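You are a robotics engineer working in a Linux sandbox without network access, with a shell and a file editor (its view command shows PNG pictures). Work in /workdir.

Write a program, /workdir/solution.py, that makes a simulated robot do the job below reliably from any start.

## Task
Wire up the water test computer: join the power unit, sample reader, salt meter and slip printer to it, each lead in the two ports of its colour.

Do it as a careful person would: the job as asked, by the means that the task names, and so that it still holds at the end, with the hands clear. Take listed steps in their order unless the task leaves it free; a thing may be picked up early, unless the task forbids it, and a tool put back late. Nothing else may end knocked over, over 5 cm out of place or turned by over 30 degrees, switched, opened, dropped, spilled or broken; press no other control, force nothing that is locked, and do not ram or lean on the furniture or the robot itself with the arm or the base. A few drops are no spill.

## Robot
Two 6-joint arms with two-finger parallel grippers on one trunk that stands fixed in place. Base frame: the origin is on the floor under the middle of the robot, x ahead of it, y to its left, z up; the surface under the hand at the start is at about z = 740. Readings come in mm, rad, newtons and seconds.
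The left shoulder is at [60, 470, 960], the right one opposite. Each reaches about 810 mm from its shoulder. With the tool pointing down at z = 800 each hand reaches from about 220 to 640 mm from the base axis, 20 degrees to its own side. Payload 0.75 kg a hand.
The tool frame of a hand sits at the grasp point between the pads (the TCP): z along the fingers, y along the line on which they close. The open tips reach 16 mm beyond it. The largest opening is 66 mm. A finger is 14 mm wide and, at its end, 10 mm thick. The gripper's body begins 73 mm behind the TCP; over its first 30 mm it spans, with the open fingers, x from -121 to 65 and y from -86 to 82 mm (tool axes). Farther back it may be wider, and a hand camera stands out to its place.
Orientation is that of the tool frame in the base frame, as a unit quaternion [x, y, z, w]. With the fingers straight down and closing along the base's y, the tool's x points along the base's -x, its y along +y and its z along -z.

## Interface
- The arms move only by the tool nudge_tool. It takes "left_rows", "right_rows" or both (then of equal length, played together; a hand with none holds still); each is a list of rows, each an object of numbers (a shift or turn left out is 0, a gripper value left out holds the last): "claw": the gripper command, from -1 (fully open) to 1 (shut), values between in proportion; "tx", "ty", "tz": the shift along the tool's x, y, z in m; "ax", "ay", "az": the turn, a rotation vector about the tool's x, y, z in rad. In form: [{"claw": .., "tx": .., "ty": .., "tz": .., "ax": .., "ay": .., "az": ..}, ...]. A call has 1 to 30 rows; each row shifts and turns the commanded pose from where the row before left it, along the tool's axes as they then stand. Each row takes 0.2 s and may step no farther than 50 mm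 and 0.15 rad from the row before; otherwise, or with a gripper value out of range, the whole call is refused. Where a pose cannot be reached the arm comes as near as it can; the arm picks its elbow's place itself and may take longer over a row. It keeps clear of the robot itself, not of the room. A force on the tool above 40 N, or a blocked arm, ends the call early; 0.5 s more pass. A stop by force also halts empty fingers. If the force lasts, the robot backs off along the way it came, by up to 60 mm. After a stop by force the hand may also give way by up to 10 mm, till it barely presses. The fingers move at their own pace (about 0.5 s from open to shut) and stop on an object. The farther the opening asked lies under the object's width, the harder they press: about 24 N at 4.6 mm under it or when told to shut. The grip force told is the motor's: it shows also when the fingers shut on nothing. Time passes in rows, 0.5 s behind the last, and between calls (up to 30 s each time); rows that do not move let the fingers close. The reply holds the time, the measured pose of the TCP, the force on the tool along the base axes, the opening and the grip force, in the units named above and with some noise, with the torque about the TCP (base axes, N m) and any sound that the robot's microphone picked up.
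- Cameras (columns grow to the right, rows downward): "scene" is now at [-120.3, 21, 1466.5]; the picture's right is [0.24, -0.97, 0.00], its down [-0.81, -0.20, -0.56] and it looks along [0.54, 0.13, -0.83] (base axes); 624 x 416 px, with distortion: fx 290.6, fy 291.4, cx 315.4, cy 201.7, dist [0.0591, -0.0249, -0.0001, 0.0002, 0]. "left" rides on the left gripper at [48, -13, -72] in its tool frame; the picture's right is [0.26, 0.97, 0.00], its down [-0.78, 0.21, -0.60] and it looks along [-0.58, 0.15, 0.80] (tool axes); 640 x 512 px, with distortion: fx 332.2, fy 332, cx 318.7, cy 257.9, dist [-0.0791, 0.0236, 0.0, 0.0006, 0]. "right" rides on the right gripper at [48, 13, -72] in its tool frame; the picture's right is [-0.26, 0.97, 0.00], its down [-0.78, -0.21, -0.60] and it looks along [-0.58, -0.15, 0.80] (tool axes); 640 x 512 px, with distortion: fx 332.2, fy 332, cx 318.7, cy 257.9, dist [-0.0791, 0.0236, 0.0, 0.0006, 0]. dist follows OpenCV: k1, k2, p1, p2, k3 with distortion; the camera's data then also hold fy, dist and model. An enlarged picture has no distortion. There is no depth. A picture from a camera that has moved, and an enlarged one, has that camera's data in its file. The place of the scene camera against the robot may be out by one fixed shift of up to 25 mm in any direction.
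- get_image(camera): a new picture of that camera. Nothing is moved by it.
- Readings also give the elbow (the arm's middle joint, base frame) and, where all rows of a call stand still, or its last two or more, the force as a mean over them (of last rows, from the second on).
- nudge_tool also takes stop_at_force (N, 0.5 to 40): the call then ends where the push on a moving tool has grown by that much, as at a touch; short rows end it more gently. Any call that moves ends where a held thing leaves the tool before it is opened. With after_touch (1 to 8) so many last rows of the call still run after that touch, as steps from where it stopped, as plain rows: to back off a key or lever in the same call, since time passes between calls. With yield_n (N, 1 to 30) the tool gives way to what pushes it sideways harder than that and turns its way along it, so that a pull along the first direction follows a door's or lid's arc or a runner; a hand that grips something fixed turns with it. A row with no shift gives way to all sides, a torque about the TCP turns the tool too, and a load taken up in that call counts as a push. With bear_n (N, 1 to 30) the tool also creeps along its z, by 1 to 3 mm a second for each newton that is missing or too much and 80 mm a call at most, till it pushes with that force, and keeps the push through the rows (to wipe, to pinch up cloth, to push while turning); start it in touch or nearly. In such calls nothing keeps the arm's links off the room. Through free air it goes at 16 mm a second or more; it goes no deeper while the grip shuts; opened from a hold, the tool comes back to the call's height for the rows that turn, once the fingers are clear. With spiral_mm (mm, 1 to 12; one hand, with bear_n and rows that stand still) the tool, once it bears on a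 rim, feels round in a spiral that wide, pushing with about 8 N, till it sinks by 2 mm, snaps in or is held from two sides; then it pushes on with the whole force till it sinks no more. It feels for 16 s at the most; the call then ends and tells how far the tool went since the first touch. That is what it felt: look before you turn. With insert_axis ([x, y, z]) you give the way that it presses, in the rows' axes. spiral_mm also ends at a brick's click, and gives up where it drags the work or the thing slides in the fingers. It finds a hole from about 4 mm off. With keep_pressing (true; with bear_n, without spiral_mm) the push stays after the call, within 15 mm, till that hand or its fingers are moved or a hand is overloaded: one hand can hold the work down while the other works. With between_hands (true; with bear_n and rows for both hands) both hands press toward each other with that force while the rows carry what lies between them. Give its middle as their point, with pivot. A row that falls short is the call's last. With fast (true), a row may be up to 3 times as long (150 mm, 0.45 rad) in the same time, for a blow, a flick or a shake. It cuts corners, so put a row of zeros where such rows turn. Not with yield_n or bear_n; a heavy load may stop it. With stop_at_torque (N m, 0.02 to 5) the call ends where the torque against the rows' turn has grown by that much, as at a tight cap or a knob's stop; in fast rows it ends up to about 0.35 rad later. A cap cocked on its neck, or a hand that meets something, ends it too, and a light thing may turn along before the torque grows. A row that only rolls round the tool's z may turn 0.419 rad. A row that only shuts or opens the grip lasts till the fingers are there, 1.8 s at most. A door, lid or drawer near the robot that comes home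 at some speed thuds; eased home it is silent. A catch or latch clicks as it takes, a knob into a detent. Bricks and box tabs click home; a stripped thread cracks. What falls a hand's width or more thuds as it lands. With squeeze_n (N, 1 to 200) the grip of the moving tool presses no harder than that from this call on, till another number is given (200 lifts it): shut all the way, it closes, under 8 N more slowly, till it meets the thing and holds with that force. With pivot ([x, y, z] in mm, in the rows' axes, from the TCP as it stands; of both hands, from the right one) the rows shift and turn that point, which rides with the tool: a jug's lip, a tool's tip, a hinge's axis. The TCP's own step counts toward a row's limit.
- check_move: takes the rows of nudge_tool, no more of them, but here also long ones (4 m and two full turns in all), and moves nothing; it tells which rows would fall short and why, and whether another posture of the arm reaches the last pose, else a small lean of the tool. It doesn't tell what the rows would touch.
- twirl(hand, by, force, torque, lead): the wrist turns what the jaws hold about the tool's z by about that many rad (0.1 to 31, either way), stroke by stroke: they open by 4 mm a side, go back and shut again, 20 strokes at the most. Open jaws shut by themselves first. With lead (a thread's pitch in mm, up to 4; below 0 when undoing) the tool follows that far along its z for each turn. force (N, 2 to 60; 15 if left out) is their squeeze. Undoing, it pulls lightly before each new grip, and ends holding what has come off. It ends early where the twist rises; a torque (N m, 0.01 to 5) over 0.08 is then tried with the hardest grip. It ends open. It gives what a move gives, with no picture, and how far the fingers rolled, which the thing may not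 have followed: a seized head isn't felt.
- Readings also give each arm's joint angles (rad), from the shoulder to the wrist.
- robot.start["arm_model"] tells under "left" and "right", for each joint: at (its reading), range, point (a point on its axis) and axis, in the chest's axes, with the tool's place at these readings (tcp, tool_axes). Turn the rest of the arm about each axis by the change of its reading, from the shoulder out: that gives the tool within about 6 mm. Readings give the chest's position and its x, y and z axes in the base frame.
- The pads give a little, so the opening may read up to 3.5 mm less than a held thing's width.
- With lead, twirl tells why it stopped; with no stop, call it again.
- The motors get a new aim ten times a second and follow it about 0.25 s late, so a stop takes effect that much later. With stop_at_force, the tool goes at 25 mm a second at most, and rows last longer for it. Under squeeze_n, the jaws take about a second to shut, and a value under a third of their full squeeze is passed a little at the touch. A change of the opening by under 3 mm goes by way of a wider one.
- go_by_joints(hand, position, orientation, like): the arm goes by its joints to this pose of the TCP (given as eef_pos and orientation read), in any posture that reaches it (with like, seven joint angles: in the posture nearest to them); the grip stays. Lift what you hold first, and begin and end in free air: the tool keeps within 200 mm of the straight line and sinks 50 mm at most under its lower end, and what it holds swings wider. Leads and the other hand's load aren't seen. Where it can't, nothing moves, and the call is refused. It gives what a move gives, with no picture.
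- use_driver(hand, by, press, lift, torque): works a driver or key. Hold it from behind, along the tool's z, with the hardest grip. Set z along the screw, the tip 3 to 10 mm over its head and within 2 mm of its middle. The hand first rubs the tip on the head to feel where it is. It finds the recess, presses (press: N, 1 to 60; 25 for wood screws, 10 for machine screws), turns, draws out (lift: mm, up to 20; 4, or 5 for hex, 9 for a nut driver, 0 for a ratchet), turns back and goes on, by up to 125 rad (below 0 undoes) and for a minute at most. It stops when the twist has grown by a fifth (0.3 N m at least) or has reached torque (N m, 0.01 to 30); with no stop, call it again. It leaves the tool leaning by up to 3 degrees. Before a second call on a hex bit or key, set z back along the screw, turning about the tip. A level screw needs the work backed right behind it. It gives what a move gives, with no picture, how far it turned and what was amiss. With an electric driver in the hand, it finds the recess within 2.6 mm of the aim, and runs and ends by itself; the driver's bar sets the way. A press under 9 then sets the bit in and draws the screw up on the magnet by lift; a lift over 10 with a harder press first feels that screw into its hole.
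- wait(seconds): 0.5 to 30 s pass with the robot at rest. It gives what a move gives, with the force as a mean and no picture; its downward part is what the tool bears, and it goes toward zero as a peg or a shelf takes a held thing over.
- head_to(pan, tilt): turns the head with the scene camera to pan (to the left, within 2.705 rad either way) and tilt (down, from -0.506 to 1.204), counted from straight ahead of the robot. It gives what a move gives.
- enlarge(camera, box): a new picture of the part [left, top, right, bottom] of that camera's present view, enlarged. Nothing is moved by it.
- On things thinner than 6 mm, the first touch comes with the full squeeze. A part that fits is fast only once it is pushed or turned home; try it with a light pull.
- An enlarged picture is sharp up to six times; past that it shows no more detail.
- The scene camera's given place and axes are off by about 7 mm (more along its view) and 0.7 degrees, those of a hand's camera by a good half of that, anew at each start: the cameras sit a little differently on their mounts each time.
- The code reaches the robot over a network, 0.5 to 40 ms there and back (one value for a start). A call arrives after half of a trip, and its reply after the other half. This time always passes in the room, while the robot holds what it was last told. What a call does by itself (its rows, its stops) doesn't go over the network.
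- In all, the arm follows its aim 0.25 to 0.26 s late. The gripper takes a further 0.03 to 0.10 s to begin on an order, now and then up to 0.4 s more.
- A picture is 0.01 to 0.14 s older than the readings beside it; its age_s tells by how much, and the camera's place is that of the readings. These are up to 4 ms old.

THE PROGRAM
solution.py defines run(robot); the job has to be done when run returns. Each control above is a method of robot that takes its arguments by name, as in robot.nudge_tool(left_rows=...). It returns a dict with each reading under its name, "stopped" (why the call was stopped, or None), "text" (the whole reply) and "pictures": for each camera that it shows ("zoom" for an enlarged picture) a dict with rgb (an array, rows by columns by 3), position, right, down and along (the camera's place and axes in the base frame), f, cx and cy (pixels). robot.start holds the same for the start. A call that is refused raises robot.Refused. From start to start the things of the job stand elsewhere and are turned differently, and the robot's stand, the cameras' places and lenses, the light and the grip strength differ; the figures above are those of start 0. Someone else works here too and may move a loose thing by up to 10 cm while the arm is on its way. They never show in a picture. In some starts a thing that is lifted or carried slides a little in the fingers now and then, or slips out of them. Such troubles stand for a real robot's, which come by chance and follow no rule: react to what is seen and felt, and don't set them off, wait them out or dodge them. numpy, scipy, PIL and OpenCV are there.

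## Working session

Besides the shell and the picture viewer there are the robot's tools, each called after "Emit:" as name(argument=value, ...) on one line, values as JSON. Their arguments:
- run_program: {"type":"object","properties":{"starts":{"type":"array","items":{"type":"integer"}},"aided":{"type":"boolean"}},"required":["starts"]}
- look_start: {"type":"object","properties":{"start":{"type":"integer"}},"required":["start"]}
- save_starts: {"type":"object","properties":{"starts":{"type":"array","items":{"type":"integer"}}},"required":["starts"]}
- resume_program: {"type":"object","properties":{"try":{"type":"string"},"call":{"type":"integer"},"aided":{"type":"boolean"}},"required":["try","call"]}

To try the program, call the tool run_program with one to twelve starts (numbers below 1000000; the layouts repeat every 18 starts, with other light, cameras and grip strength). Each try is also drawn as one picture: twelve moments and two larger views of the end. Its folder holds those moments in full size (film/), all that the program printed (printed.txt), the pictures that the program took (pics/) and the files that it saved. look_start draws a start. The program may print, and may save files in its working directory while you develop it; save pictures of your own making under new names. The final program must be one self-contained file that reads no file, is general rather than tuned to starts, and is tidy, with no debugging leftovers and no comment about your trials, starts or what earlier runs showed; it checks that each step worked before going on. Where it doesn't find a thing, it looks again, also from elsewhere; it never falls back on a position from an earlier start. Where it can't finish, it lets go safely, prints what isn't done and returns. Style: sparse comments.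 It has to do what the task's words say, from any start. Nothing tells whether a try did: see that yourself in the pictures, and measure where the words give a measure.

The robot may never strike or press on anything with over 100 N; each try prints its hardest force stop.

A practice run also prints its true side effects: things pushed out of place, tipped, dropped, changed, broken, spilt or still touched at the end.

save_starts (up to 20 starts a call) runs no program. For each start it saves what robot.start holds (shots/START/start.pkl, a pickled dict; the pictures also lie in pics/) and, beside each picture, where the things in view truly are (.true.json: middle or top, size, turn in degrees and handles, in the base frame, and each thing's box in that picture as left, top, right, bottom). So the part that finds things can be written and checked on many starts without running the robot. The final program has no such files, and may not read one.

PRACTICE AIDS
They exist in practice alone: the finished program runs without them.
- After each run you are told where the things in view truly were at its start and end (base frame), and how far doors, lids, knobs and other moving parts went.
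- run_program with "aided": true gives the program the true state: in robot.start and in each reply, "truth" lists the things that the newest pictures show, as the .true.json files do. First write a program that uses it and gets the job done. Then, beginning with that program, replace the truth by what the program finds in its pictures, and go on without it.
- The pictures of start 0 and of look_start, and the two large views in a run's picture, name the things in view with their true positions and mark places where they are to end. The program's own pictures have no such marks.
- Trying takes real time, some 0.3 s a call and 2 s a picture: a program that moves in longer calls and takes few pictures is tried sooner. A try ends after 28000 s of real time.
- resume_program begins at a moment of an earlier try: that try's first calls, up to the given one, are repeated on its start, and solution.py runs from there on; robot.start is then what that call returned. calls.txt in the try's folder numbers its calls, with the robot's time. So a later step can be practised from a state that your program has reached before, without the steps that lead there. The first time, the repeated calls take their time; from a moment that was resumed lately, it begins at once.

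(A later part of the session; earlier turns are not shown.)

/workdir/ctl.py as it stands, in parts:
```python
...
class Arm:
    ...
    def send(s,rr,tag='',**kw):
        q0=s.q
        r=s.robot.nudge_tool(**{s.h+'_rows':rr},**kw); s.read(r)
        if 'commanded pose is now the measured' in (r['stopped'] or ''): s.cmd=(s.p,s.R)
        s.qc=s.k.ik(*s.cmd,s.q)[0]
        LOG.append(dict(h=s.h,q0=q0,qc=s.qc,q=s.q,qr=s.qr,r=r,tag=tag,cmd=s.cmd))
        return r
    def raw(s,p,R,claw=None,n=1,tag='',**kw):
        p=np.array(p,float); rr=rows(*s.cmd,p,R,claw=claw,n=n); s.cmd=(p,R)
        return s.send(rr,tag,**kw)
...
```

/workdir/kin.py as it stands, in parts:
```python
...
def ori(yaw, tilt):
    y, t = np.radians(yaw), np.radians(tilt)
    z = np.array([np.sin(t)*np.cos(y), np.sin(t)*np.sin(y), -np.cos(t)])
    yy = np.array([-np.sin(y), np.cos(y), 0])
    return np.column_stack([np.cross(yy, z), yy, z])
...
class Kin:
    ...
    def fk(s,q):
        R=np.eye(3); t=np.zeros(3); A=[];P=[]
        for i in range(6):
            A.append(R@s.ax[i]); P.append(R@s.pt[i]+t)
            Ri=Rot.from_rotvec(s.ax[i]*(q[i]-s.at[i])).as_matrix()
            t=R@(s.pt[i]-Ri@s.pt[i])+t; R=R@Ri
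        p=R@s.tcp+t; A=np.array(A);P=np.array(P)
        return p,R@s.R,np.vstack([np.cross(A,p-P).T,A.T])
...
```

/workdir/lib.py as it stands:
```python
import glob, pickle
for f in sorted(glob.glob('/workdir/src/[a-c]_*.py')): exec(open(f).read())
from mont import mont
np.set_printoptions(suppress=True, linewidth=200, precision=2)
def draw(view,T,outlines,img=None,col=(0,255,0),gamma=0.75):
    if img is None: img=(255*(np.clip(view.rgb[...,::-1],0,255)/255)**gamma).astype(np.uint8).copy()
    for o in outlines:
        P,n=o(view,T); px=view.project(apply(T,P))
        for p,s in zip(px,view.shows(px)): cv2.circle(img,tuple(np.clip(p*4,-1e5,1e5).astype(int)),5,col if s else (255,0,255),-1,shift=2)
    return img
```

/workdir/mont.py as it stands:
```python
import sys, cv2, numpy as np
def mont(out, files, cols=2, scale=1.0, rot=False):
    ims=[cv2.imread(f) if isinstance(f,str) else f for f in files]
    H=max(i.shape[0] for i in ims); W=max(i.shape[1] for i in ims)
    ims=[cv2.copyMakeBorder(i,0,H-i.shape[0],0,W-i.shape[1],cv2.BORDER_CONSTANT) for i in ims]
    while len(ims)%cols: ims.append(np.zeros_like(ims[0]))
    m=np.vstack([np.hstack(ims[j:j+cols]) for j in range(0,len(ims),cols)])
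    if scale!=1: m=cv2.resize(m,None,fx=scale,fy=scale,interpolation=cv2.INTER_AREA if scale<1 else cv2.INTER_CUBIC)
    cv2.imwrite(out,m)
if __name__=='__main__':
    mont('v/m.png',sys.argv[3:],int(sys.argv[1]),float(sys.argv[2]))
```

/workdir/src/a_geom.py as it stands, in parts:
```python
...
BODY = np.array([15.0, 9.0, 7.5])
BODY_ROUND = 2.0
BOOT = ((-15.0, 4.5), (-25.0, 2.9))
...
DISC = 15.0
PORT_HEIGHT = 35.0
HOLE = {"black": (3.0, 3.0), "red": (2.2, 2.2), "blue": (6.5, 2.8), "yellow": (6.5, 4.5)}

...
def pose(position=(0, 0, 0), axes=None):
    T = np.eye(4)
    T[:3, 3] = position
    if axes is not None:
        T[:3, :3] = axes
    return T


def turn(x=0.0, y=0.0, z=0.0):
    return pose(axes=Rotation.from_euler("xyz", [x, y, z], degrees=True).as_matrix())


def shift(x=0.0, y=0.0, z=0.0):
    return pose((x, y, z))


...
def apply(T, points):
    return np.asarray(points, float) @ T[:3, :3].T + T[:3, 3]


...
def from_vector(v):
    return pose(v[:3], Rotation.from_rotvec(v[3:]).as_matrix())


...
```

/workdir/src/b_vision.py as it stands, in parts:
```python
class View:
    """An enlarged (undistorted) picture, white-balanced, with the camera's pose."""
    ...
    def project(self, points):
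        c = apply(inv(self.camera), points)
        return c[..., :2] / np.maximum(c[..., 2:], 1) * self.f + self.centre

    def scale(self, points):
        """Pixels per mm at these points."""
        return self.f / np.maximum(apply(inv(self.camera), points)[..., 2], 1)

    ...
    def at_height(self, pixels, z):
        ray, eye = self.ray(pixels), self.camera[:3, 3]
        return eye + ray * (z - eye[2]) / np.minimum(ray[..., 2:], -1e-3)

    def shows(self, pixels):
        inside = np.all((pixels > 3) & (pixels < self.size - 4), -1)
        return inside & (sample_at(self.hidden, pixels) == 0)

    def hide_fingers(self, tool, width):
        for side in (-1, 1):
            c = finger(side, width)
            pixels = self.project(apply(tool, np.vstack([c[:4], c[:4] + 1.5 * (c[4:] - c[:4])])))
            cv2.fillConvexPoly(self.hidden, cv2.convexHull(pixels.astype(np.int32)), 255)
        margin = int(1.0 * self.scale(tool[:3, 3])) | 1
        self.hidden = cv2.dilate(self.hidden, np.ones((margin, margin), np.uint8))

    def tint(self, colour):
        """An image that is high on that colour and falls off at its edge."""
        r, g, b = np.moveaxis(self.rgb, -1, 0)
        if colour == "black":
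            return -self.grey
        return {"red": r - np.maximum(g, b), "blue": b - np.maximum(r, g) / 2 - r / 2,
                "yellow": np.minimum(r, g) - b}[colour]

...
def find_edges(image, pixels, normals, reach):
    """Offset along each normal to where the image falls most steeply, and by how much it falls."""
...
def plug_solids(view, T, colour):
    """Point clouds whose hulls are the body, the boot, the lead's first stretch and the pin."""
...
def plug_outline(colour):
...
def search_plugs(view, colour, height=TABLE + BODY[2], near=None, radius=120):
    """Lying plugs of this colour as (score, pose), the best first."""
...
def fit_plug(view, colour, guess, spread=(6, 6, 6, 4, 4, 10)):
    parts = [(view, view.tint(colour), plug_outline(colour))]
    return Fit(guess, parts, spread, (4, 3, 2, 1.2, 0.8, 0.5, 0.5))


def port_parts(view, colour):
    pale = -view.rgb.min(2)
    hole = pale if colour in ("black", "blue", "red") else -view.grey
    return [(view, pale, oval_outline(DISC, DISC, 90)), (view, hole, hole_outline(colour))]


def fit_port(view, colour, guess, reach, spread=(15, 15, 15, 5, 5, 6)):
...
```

View /workdir/v/m.png

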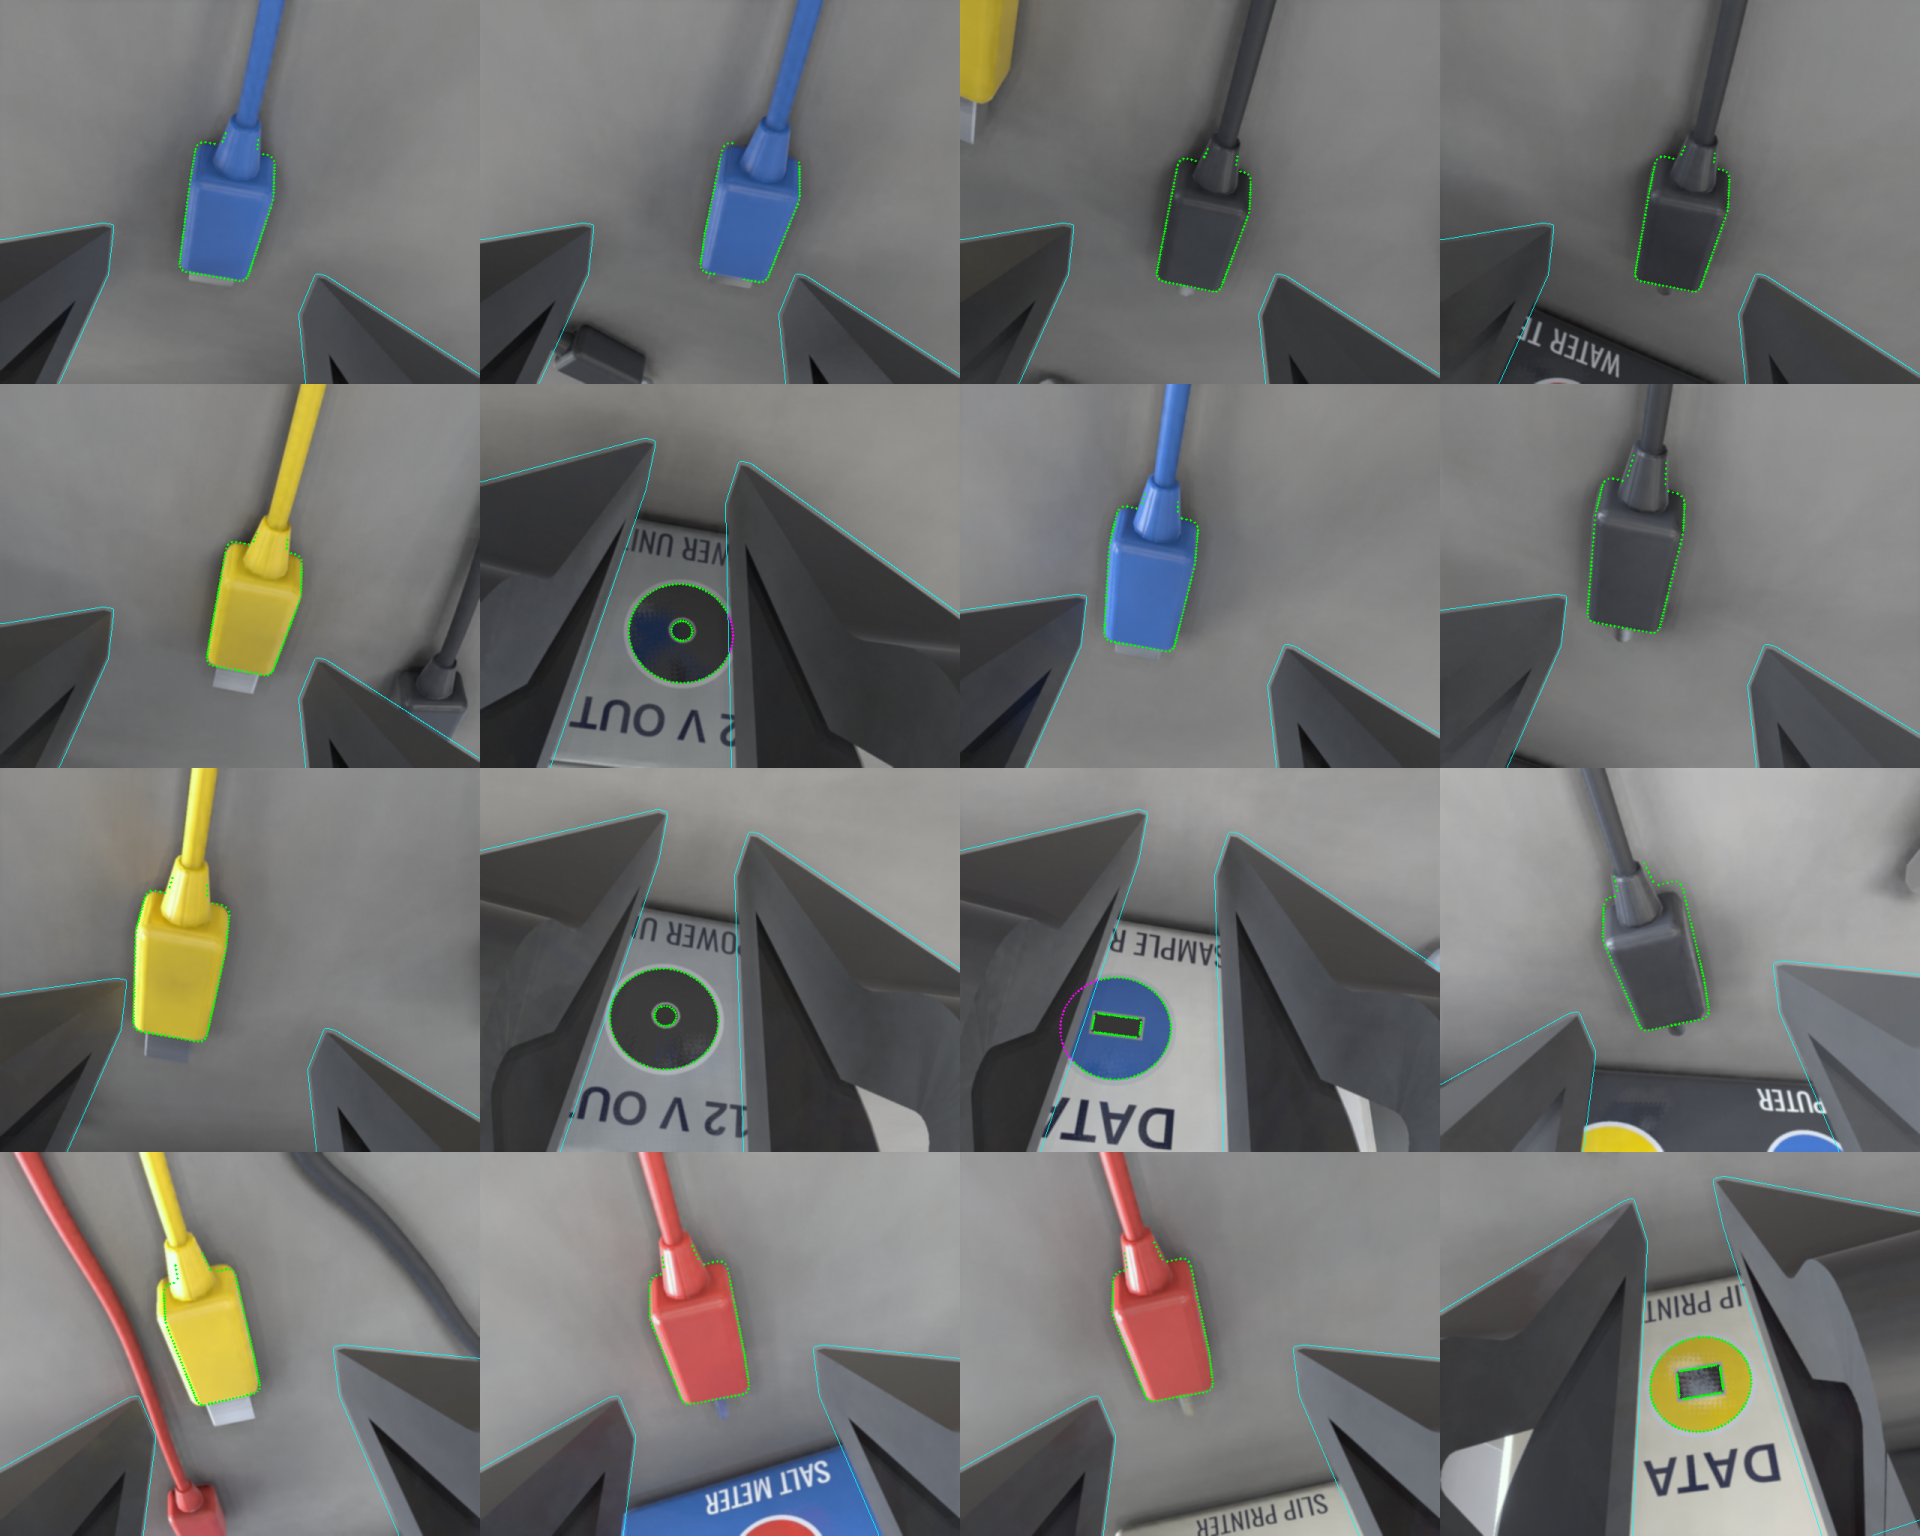

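```bash
cd /workdir; cat > t3.py <<'EOF'
from lib import *
import lib
from scipy.optimize import least_squares
D=pickle.load(open('D.pkl','rb'))
V=[]
for i,(tag,col,pic,cam,H,w,T) in enumerate(D):
    if tag=='plug' and col!='black' and i not in (1,) and i<len(D)-4:
        v=View(pic,cam); v.hide_fingers(H,w); V.append([v,col,T])
V=V[:8]
for e in pickle.load(open('runs/005_start0/P.pkl','rb')):
    if e['tag'] in('blue','red','yellow'):
        v=View(e['pic']); f=search_plugs(v,e['tag']); V.append([v,e['tag'],f[0][1]])
def setS(x):
    lib.BODY[0]=x[0]; lib.BODY[2]=x[1]; lib.BODY_ROUND=x[2]; lib.BOOT=((-x[0],x[3]),(-x[0]-10,x[4]))
x=np.array([15,7.5,2,4.8,3.2])
for it in range(3):
    setS(x); O=[]
    for e in V:
        v,col,T=e; f=fit_plug(v,col,T); e[2]=T=f.pose
        P,n=plug_outline(col)(v,T); px=v.project(apply(T,P)); off,st=find_edges(v.tint(col),px,n,4); ok=v.shows(px)&(st>10)
        O.append(((px+off[:,None]*n)[ok],n[ok],(P[:,0]<-x[0]-0.01)[ok]))
    def res(z):
        setS(z[:5]); out=[]
        for k,((v,col,T),(px,n,isb)) in enumerate(zip(V,O)):
            T=T@from_vector(z[5+6*k:11+6*k]); s=plug_solids(v,T,col)
            sup=[(v.project(apply(T,s[j]))@n.T).max(0) for j in (0,1)]
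            out.append((px*n).sum(1)-np.where(isb,sup[1],sup[0])); out.append(z[8+6*k:11+6*k]/0.1)
        return np.concatenate(out)
    r=least_squares(res,np.r_[x,np.zeros(6*len(V))],loss='cauchy',x_scale='jac',max_nfev=12); x=r.x[:5]; print(x,np.median(np.abs(r.fun)))
ims=[]
for v,col,T in V[8:]:
    im=draw(v,T,[plug_outline(col)])
    for s in plug_solids(v,T,col)[1::2]:
        for p in v.project(apply(T,s)): cv2.circle(im,tuple(p.astype(int)),2,(0,0,0),-1)
    ims.append(im[60:460,60:580])
mont('v/m.png',ims,3,1)
# holes
for tag,col,pic,cam,H,w,T in D:
    if tag=='port':
        v=View(pic,cam); v.hide_fingers(H,w); _,im,o=port_parts(v,col)[1]; P,n=o(v,T); px=v.project(apply(T,P)); off,st=find_edges(im,px,n,3); off/=v.scale(T[:3,3]); ok=v.shows(px)
        a=np.abs(P[:,1])>lib.HOLE[col][0]*0.93; print(col,np.median(off[a&ok]).round(2),np.median(off[~a&ok]).round(2))
import json
def load(f):
    p=json.load(open(f+'.json')); p['rgb']=cv2.imread(f+'.png')[...,::-1]; return p
for d in sorted(glob.glob('runs/007*')):
    e=[e for e in pickle.load(open(d+'/P.pkl','rb')) if e['tag']=='tile'][1]; v=View(e['pic'])
    f=json.load(open('shots/%s/pics/000_scene.true.json'%d.split('start')[1]))['things']; t=[t for t in f if t['name']=='test computer'][0]
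    C=pose(t['centre'])@turn(z=t['yaw']+90); X=[]
    for col,y in zip(COLOURS,(93,31,-31,-93)):
        f=fit_port(v,col,C@shift(-75,y,780-877),25,(25,25,25,1,1,1)); X.append(f.pose[:3,3])
    X=np.array(X); Y=v.at_height(v.project(X),780); print(np.linalg.norm(np.diff(Y,axis=0),axis=1),apply(inv(C),Y)[:,0],X[:,2])
EOF
time python3 t3.py
```

```text
[15.01  7.51  2.69  4.86  3.14] 0.18848761041104467
[14.99  7.5   2.85  4.87  3.13] 0.12643007683882956
[14.98  7.49  2.88  4.86  3.12] 0.11996577486371507
black 0.2 0.17
blue 0.03 -0.03
yellow -0.03 -0.03
black 0.22 0.16
yellow 0.01 -0.01
black 0.23 0.18
blue 0.03 -0.02
yellow 0.01 -0.01
[61.13 61.17 61.12] [-60.01 -60.03 -59.96 -60.06] [732.39 725.4  727.03 719.4 ]
[61.2  61.28 61.43] [-91.46 -90.85 -90.2  -89.6 ] [740.93 734.02 738.16 729.41]
[63.72 63.66 63.62] [-78.83 -79.33 -79.84 -80.41] [757.42 748.33 751.86 740.29]
real	0m31.548s
user	0m32.735s
sys	0m1.562s
```

View /workdir/v/m.png

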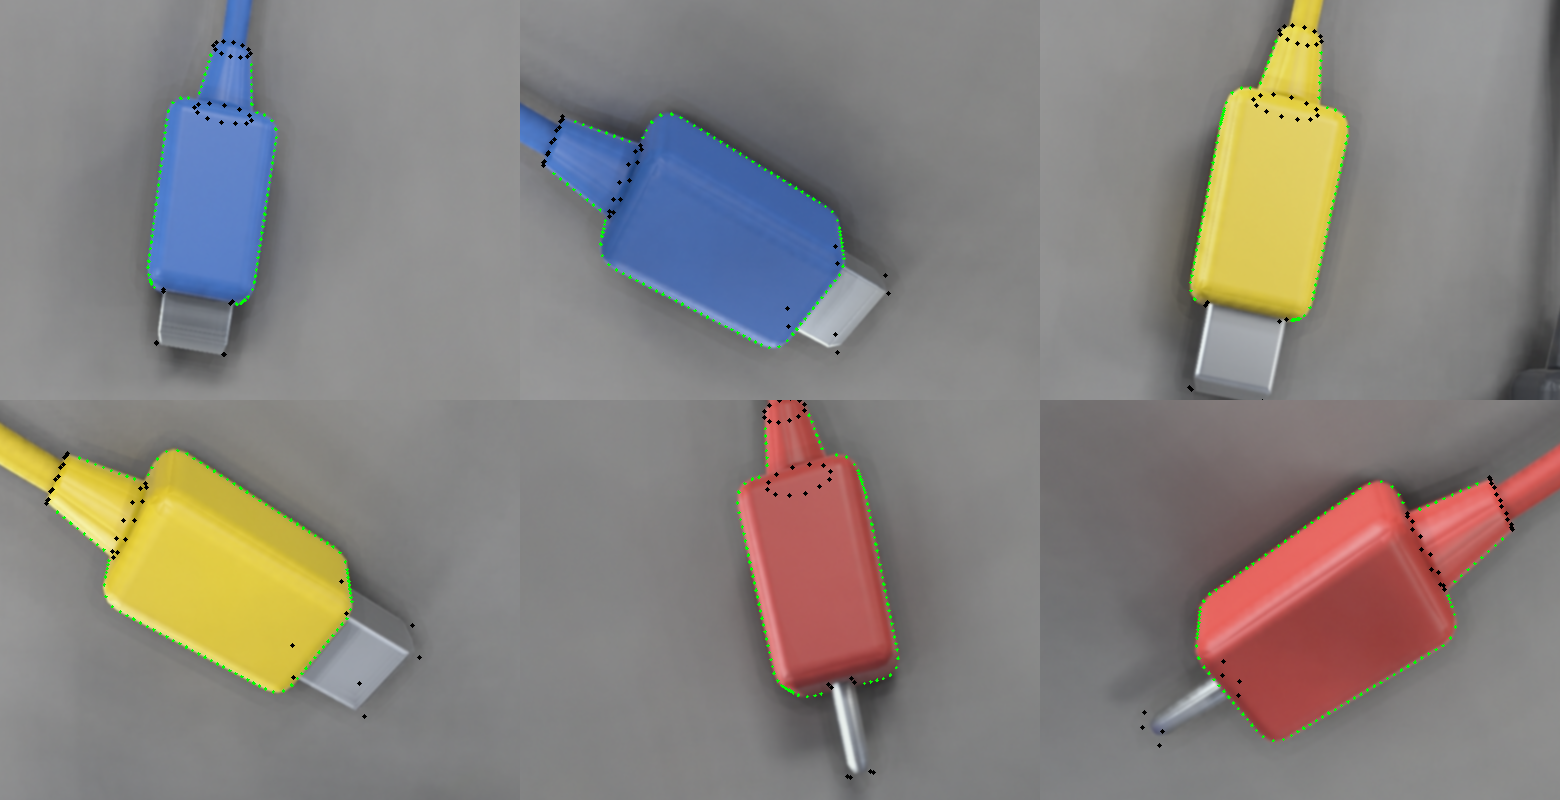

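```bash
cd /workdir; sed -i 's/^BODY_ROUND = 2.0/BODY_ROUND = 2.9/; s/^BOOT = .*/BOOT = ((-15.0, 4.87), (-25.0, 3.13))/; s/"black": (3.0, 3.0), "red": (2.2, 2.2)/"black": (3.2, 3.2), "red": (2.2, 2.2)/; s/^PORT_HEIGHT = 35.0/PORT_HEIGHT = 40.0/' src/a_geom.py
cat > an3.py <<'EOF'
from ctl import *
import glob, cv2
W,H=320,260; img=np.full((H*2,W*6,3),255,np.uint8); cols=[(255,0,0),(0,160,0),(0,0,255)]
for k,d in enumerate(sorted(glob.glob('runs/007*'))):
    L=pickle.load(open(d+'/log.pkl','rb'))
    for hi,h in enumerate(('left','right')):
        E=[e for e in L if e['h']==h]; out=[]
        dq=np.array([e['q']-e['q0'] for e in E])*1e3; off=np.array([e['qc']-e['q'] for e in E])*1e3
        for j in range(6):
            for a,b in zip(dq[:,j],off[:,j]):
                cv2.circle(img,(int(j*W+W/2+np.arcsinh(a/3)*25),int(hi*H+H/2-b*3.5)),2,cols[k],-1)
            cv2.line(img,(j*W,hi*H+H//2),(j*W+W,hi*H+H//2),(0,0,0));cv2.line(img,(j*W+W//2,0),(j*W+W//2,2*H),(0,0,0))
            for b in(-20,-10,10,20): cv2.line(img,(j*W,int(hi*H+H/2-b*3.5)),(j*W+W,int(hi*H+H/2-b*3.5)),(220,220,220))
            out.append('%5.1f/%5.1f'%(np.median(off[dq[:,j]>8,j]),np.median(off[dq[:,j]<-8,j])))
        print(d,h,*out)
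cv2.imwrite('v/m.png',img)
EOF
python3 an3.py
```

```text
runs/007_start0 left   4.6/ -0.4  11.3/-25.8   5.6/ -6.1 -11.0/-12.1   5.9/ -4.3   9.0/  7.3
runs/007_start0 right   6.1/ -4.8  15.0/-25.1   8.2/ -7.4 -13.3/-15.2   8.0/ -5.4  10.1/  7.7
runs/007_start10 left   3.6/ -1.9   9.4/-26.2   8.1/ -6.1 -18.8/-30.0   8.4/ -5.2  23.8/ 12.4
runs/007_start10 right   2.6/ -4.9  16.0/-18.3   5.4/-10.6  -4.1/-18.3   8.6/ -5.4   7.7/  1.1
runs/007_start15 left   3.0/ -5.5   9.7/-19.7   6.0/ -4.5  -8.7/-17.7   2.2/ -5.0  17.3/  5.8
runs/007_start15 right   3.7/ -2.2  17.3/-24.2   2.9/ -8.2  -8.0/-14.4   9.1/ -0.7   4.8/  1.6
```

View /workdir/v/m.png

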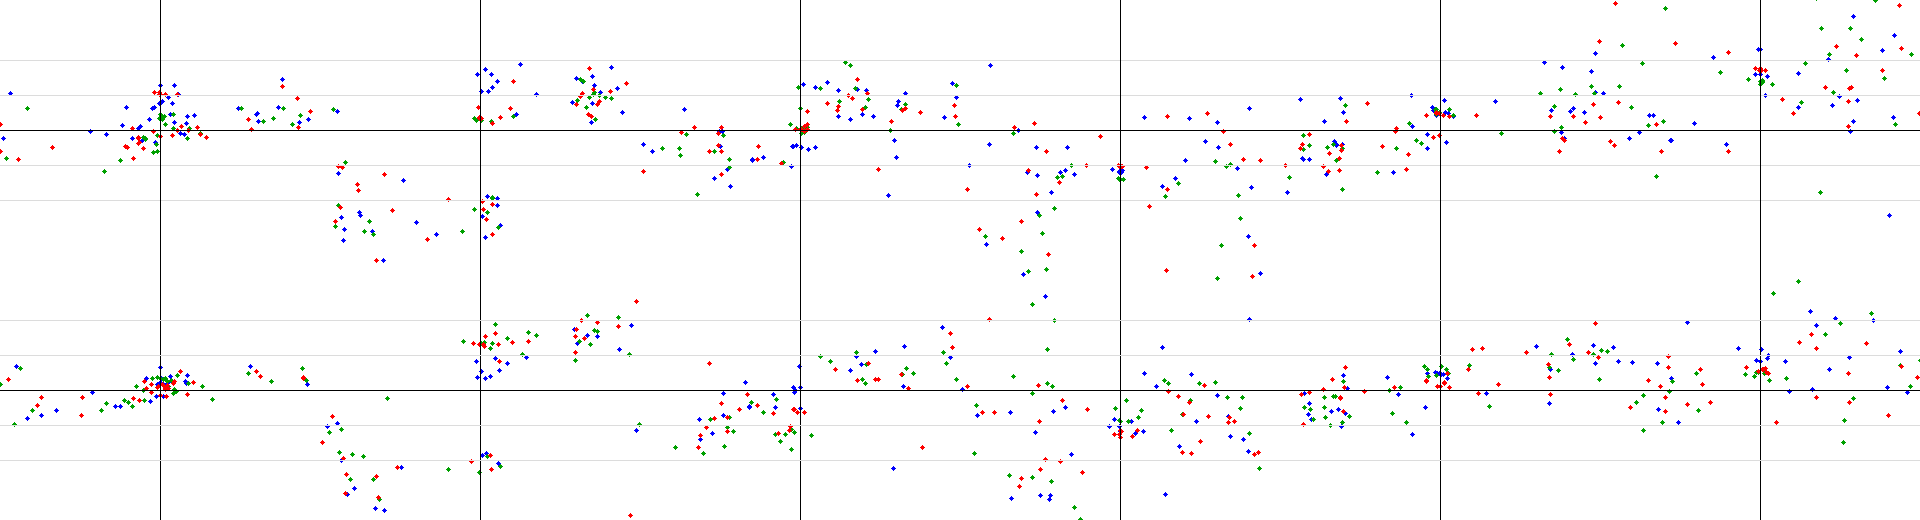

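```bash
cd /workdir; cat > solution.py <<'EOF'
import sys; sys.path.insert(0,'/workdir')
from ctl import *
def run(robot):
    L,Rr=Arm(robot,'left'),Arm(robot,'right')
    out=[]
    for A,y in ((L,100),(Rr,-300)):
        A.raw([430,y,830],ori(0,20)); A.send([{}]*5)
        q0=A.qc.copy()
        seq=list(range(0,44,4))+list(range(40,-44,-4))+list(range(-40,4,4))+[None,60,None,None,0,None,None,20,-20,20,0,None]
        for d in seq:
            if d is None: A.send([{}]*3)
            else: A.raw(*A.k.fk(q0+d/1000*np.array([1,1,1,1,1,1]))[:2])
            out.append((A.h,A.r['clock'],(A.qc-q0)*1e3,(A.qr-q0)*1e3,(A.q-q0)*1e3,A.F))
        A.raw([330,np.sign(y)*400,950],ori(0,20))
    pickle.dump(out, open('log.pkl', 'wb'))
EOF
cat > an4.py <<'EOF'
import pickle,glob,cv2,numpy as np
d=sorted(glob.glob('runs/*'))[-1]; O=pickle.load(open(d+'/log.pkl','rb'))
W,H=620,280; img=np.full((H*4,W*3,3),255,np.uint8)
for hi,h in enumerate(('left','right')):
    E=[o for o in O if o[0]==h]
    for j in range(6):
        ox,oy=(j%3)*W,(hi*2+j//3)*H+H*0.58
        for b in range(-40,70,10): cv2.line(img,(ox,int(oy-b*2.5)),(ox+W-10,int(oy-b*2.5)),(225,225,225))
        for k,c in ((2,(0,0,0)),(3,(0,0,255)),(4,(255,128,0))):
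            p=np.array([[ox+10+i*10.5,oy-e[k][j]*2.5] for i,e in enumerate(E)]).astype(int); cv2.polylines(img,[p],False,c,1,cv2.LINE_AA)
cv2.imwrite('v/m.png',img)
EOF
```

```text
(no output)
```

Emit:
run_program(starts=[10])

```text
start 10: the program ran to its end; ended at 103 s after 116 calls; force stops 0; side effects: none; picture: runs/008_start10/film.png
truly, at the start (base frame, mm): blue lead middle [341.0, 361.0, 743.0]; blue plug middle [461.0, 439.0, 747.0], turned -90.0 degrees; blue plug middle [461.0, 285.0, 747.0], turned -90.0 degrees; black lead middle [325.0, 155.0, 743.0]; black plug middle [463.0, 191.0, 747.0], turned -108.0 degrees; black plug middle [417.0, 45.0, 747.0], turned -108.0 degrees; yellow lead middle [319.0, -125.0, 743.0]; yellow plug middle [427.0, -29.0, 747.0], turned -81.0 degrees; yellow plug middle [452.0, -181.0, 747.0], turned -81.0 degrees; red lead middle [269.0, -349.0, 743.0]; red plug middle [367.0, -242.0, 747.0], turned -75.0 degrees; red plug middle [407.0, -391.0, 747.0], turned -75.0 degrees; salt meter middle [590.0, -226.0, 780.0], turned -88.0 degrees; test computer middle [605.0, 1.0, 877.0], turned -90.0 degrees; slip printer middle [591.0, -373.0, 805.0], turned -95.0 degrees
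truly, at the end (base frame, mm): blue lead middle [341.0, 361.0, 743.0]; blue plug middle [461.0, 439.0, 747.0], turned -90.0 degrees; blue plug middle [461.0, 285.0, 747.0], turned -90.0 degrees; black lead middle [325.0, 155.0, 743.0]; black plug middle [463.0, 191.0, 747.0], turned -108.0 degrees; black plug middle [417.0, 45.0, 747.0], turned -108.0 degrees; yellow lead middle [319.0, -125.0, 743.0]; yellow plug middle [427.0, -29.0, 747.0], turned -81.0 degrees; yellow plug middle [452.0, -181.0, 747.0], turned -81.0 degrees; red lead middle [269.0, -349.0, 743.0]; red plug middle [367.0, -242.0, 747.0], turned -75.0 degrees; red plug middle [407.0, -391.0, 747.0], turned -75.0 degrees; slip printer middle [591.0, -373.0, 805.0], turned -95.0 degrees; power unit middle [585.0, 392.0, 783.0], turned -89.0 degrees; sample reader middle [598.0, 235.0, 791.0], turned -87.0 degrees; salt meter middle [590.0, -226.0, 780.0], turned -88.0 degrees
```

```bash
cd /workdir; python3 an4.py
```

```text
(no output)
```

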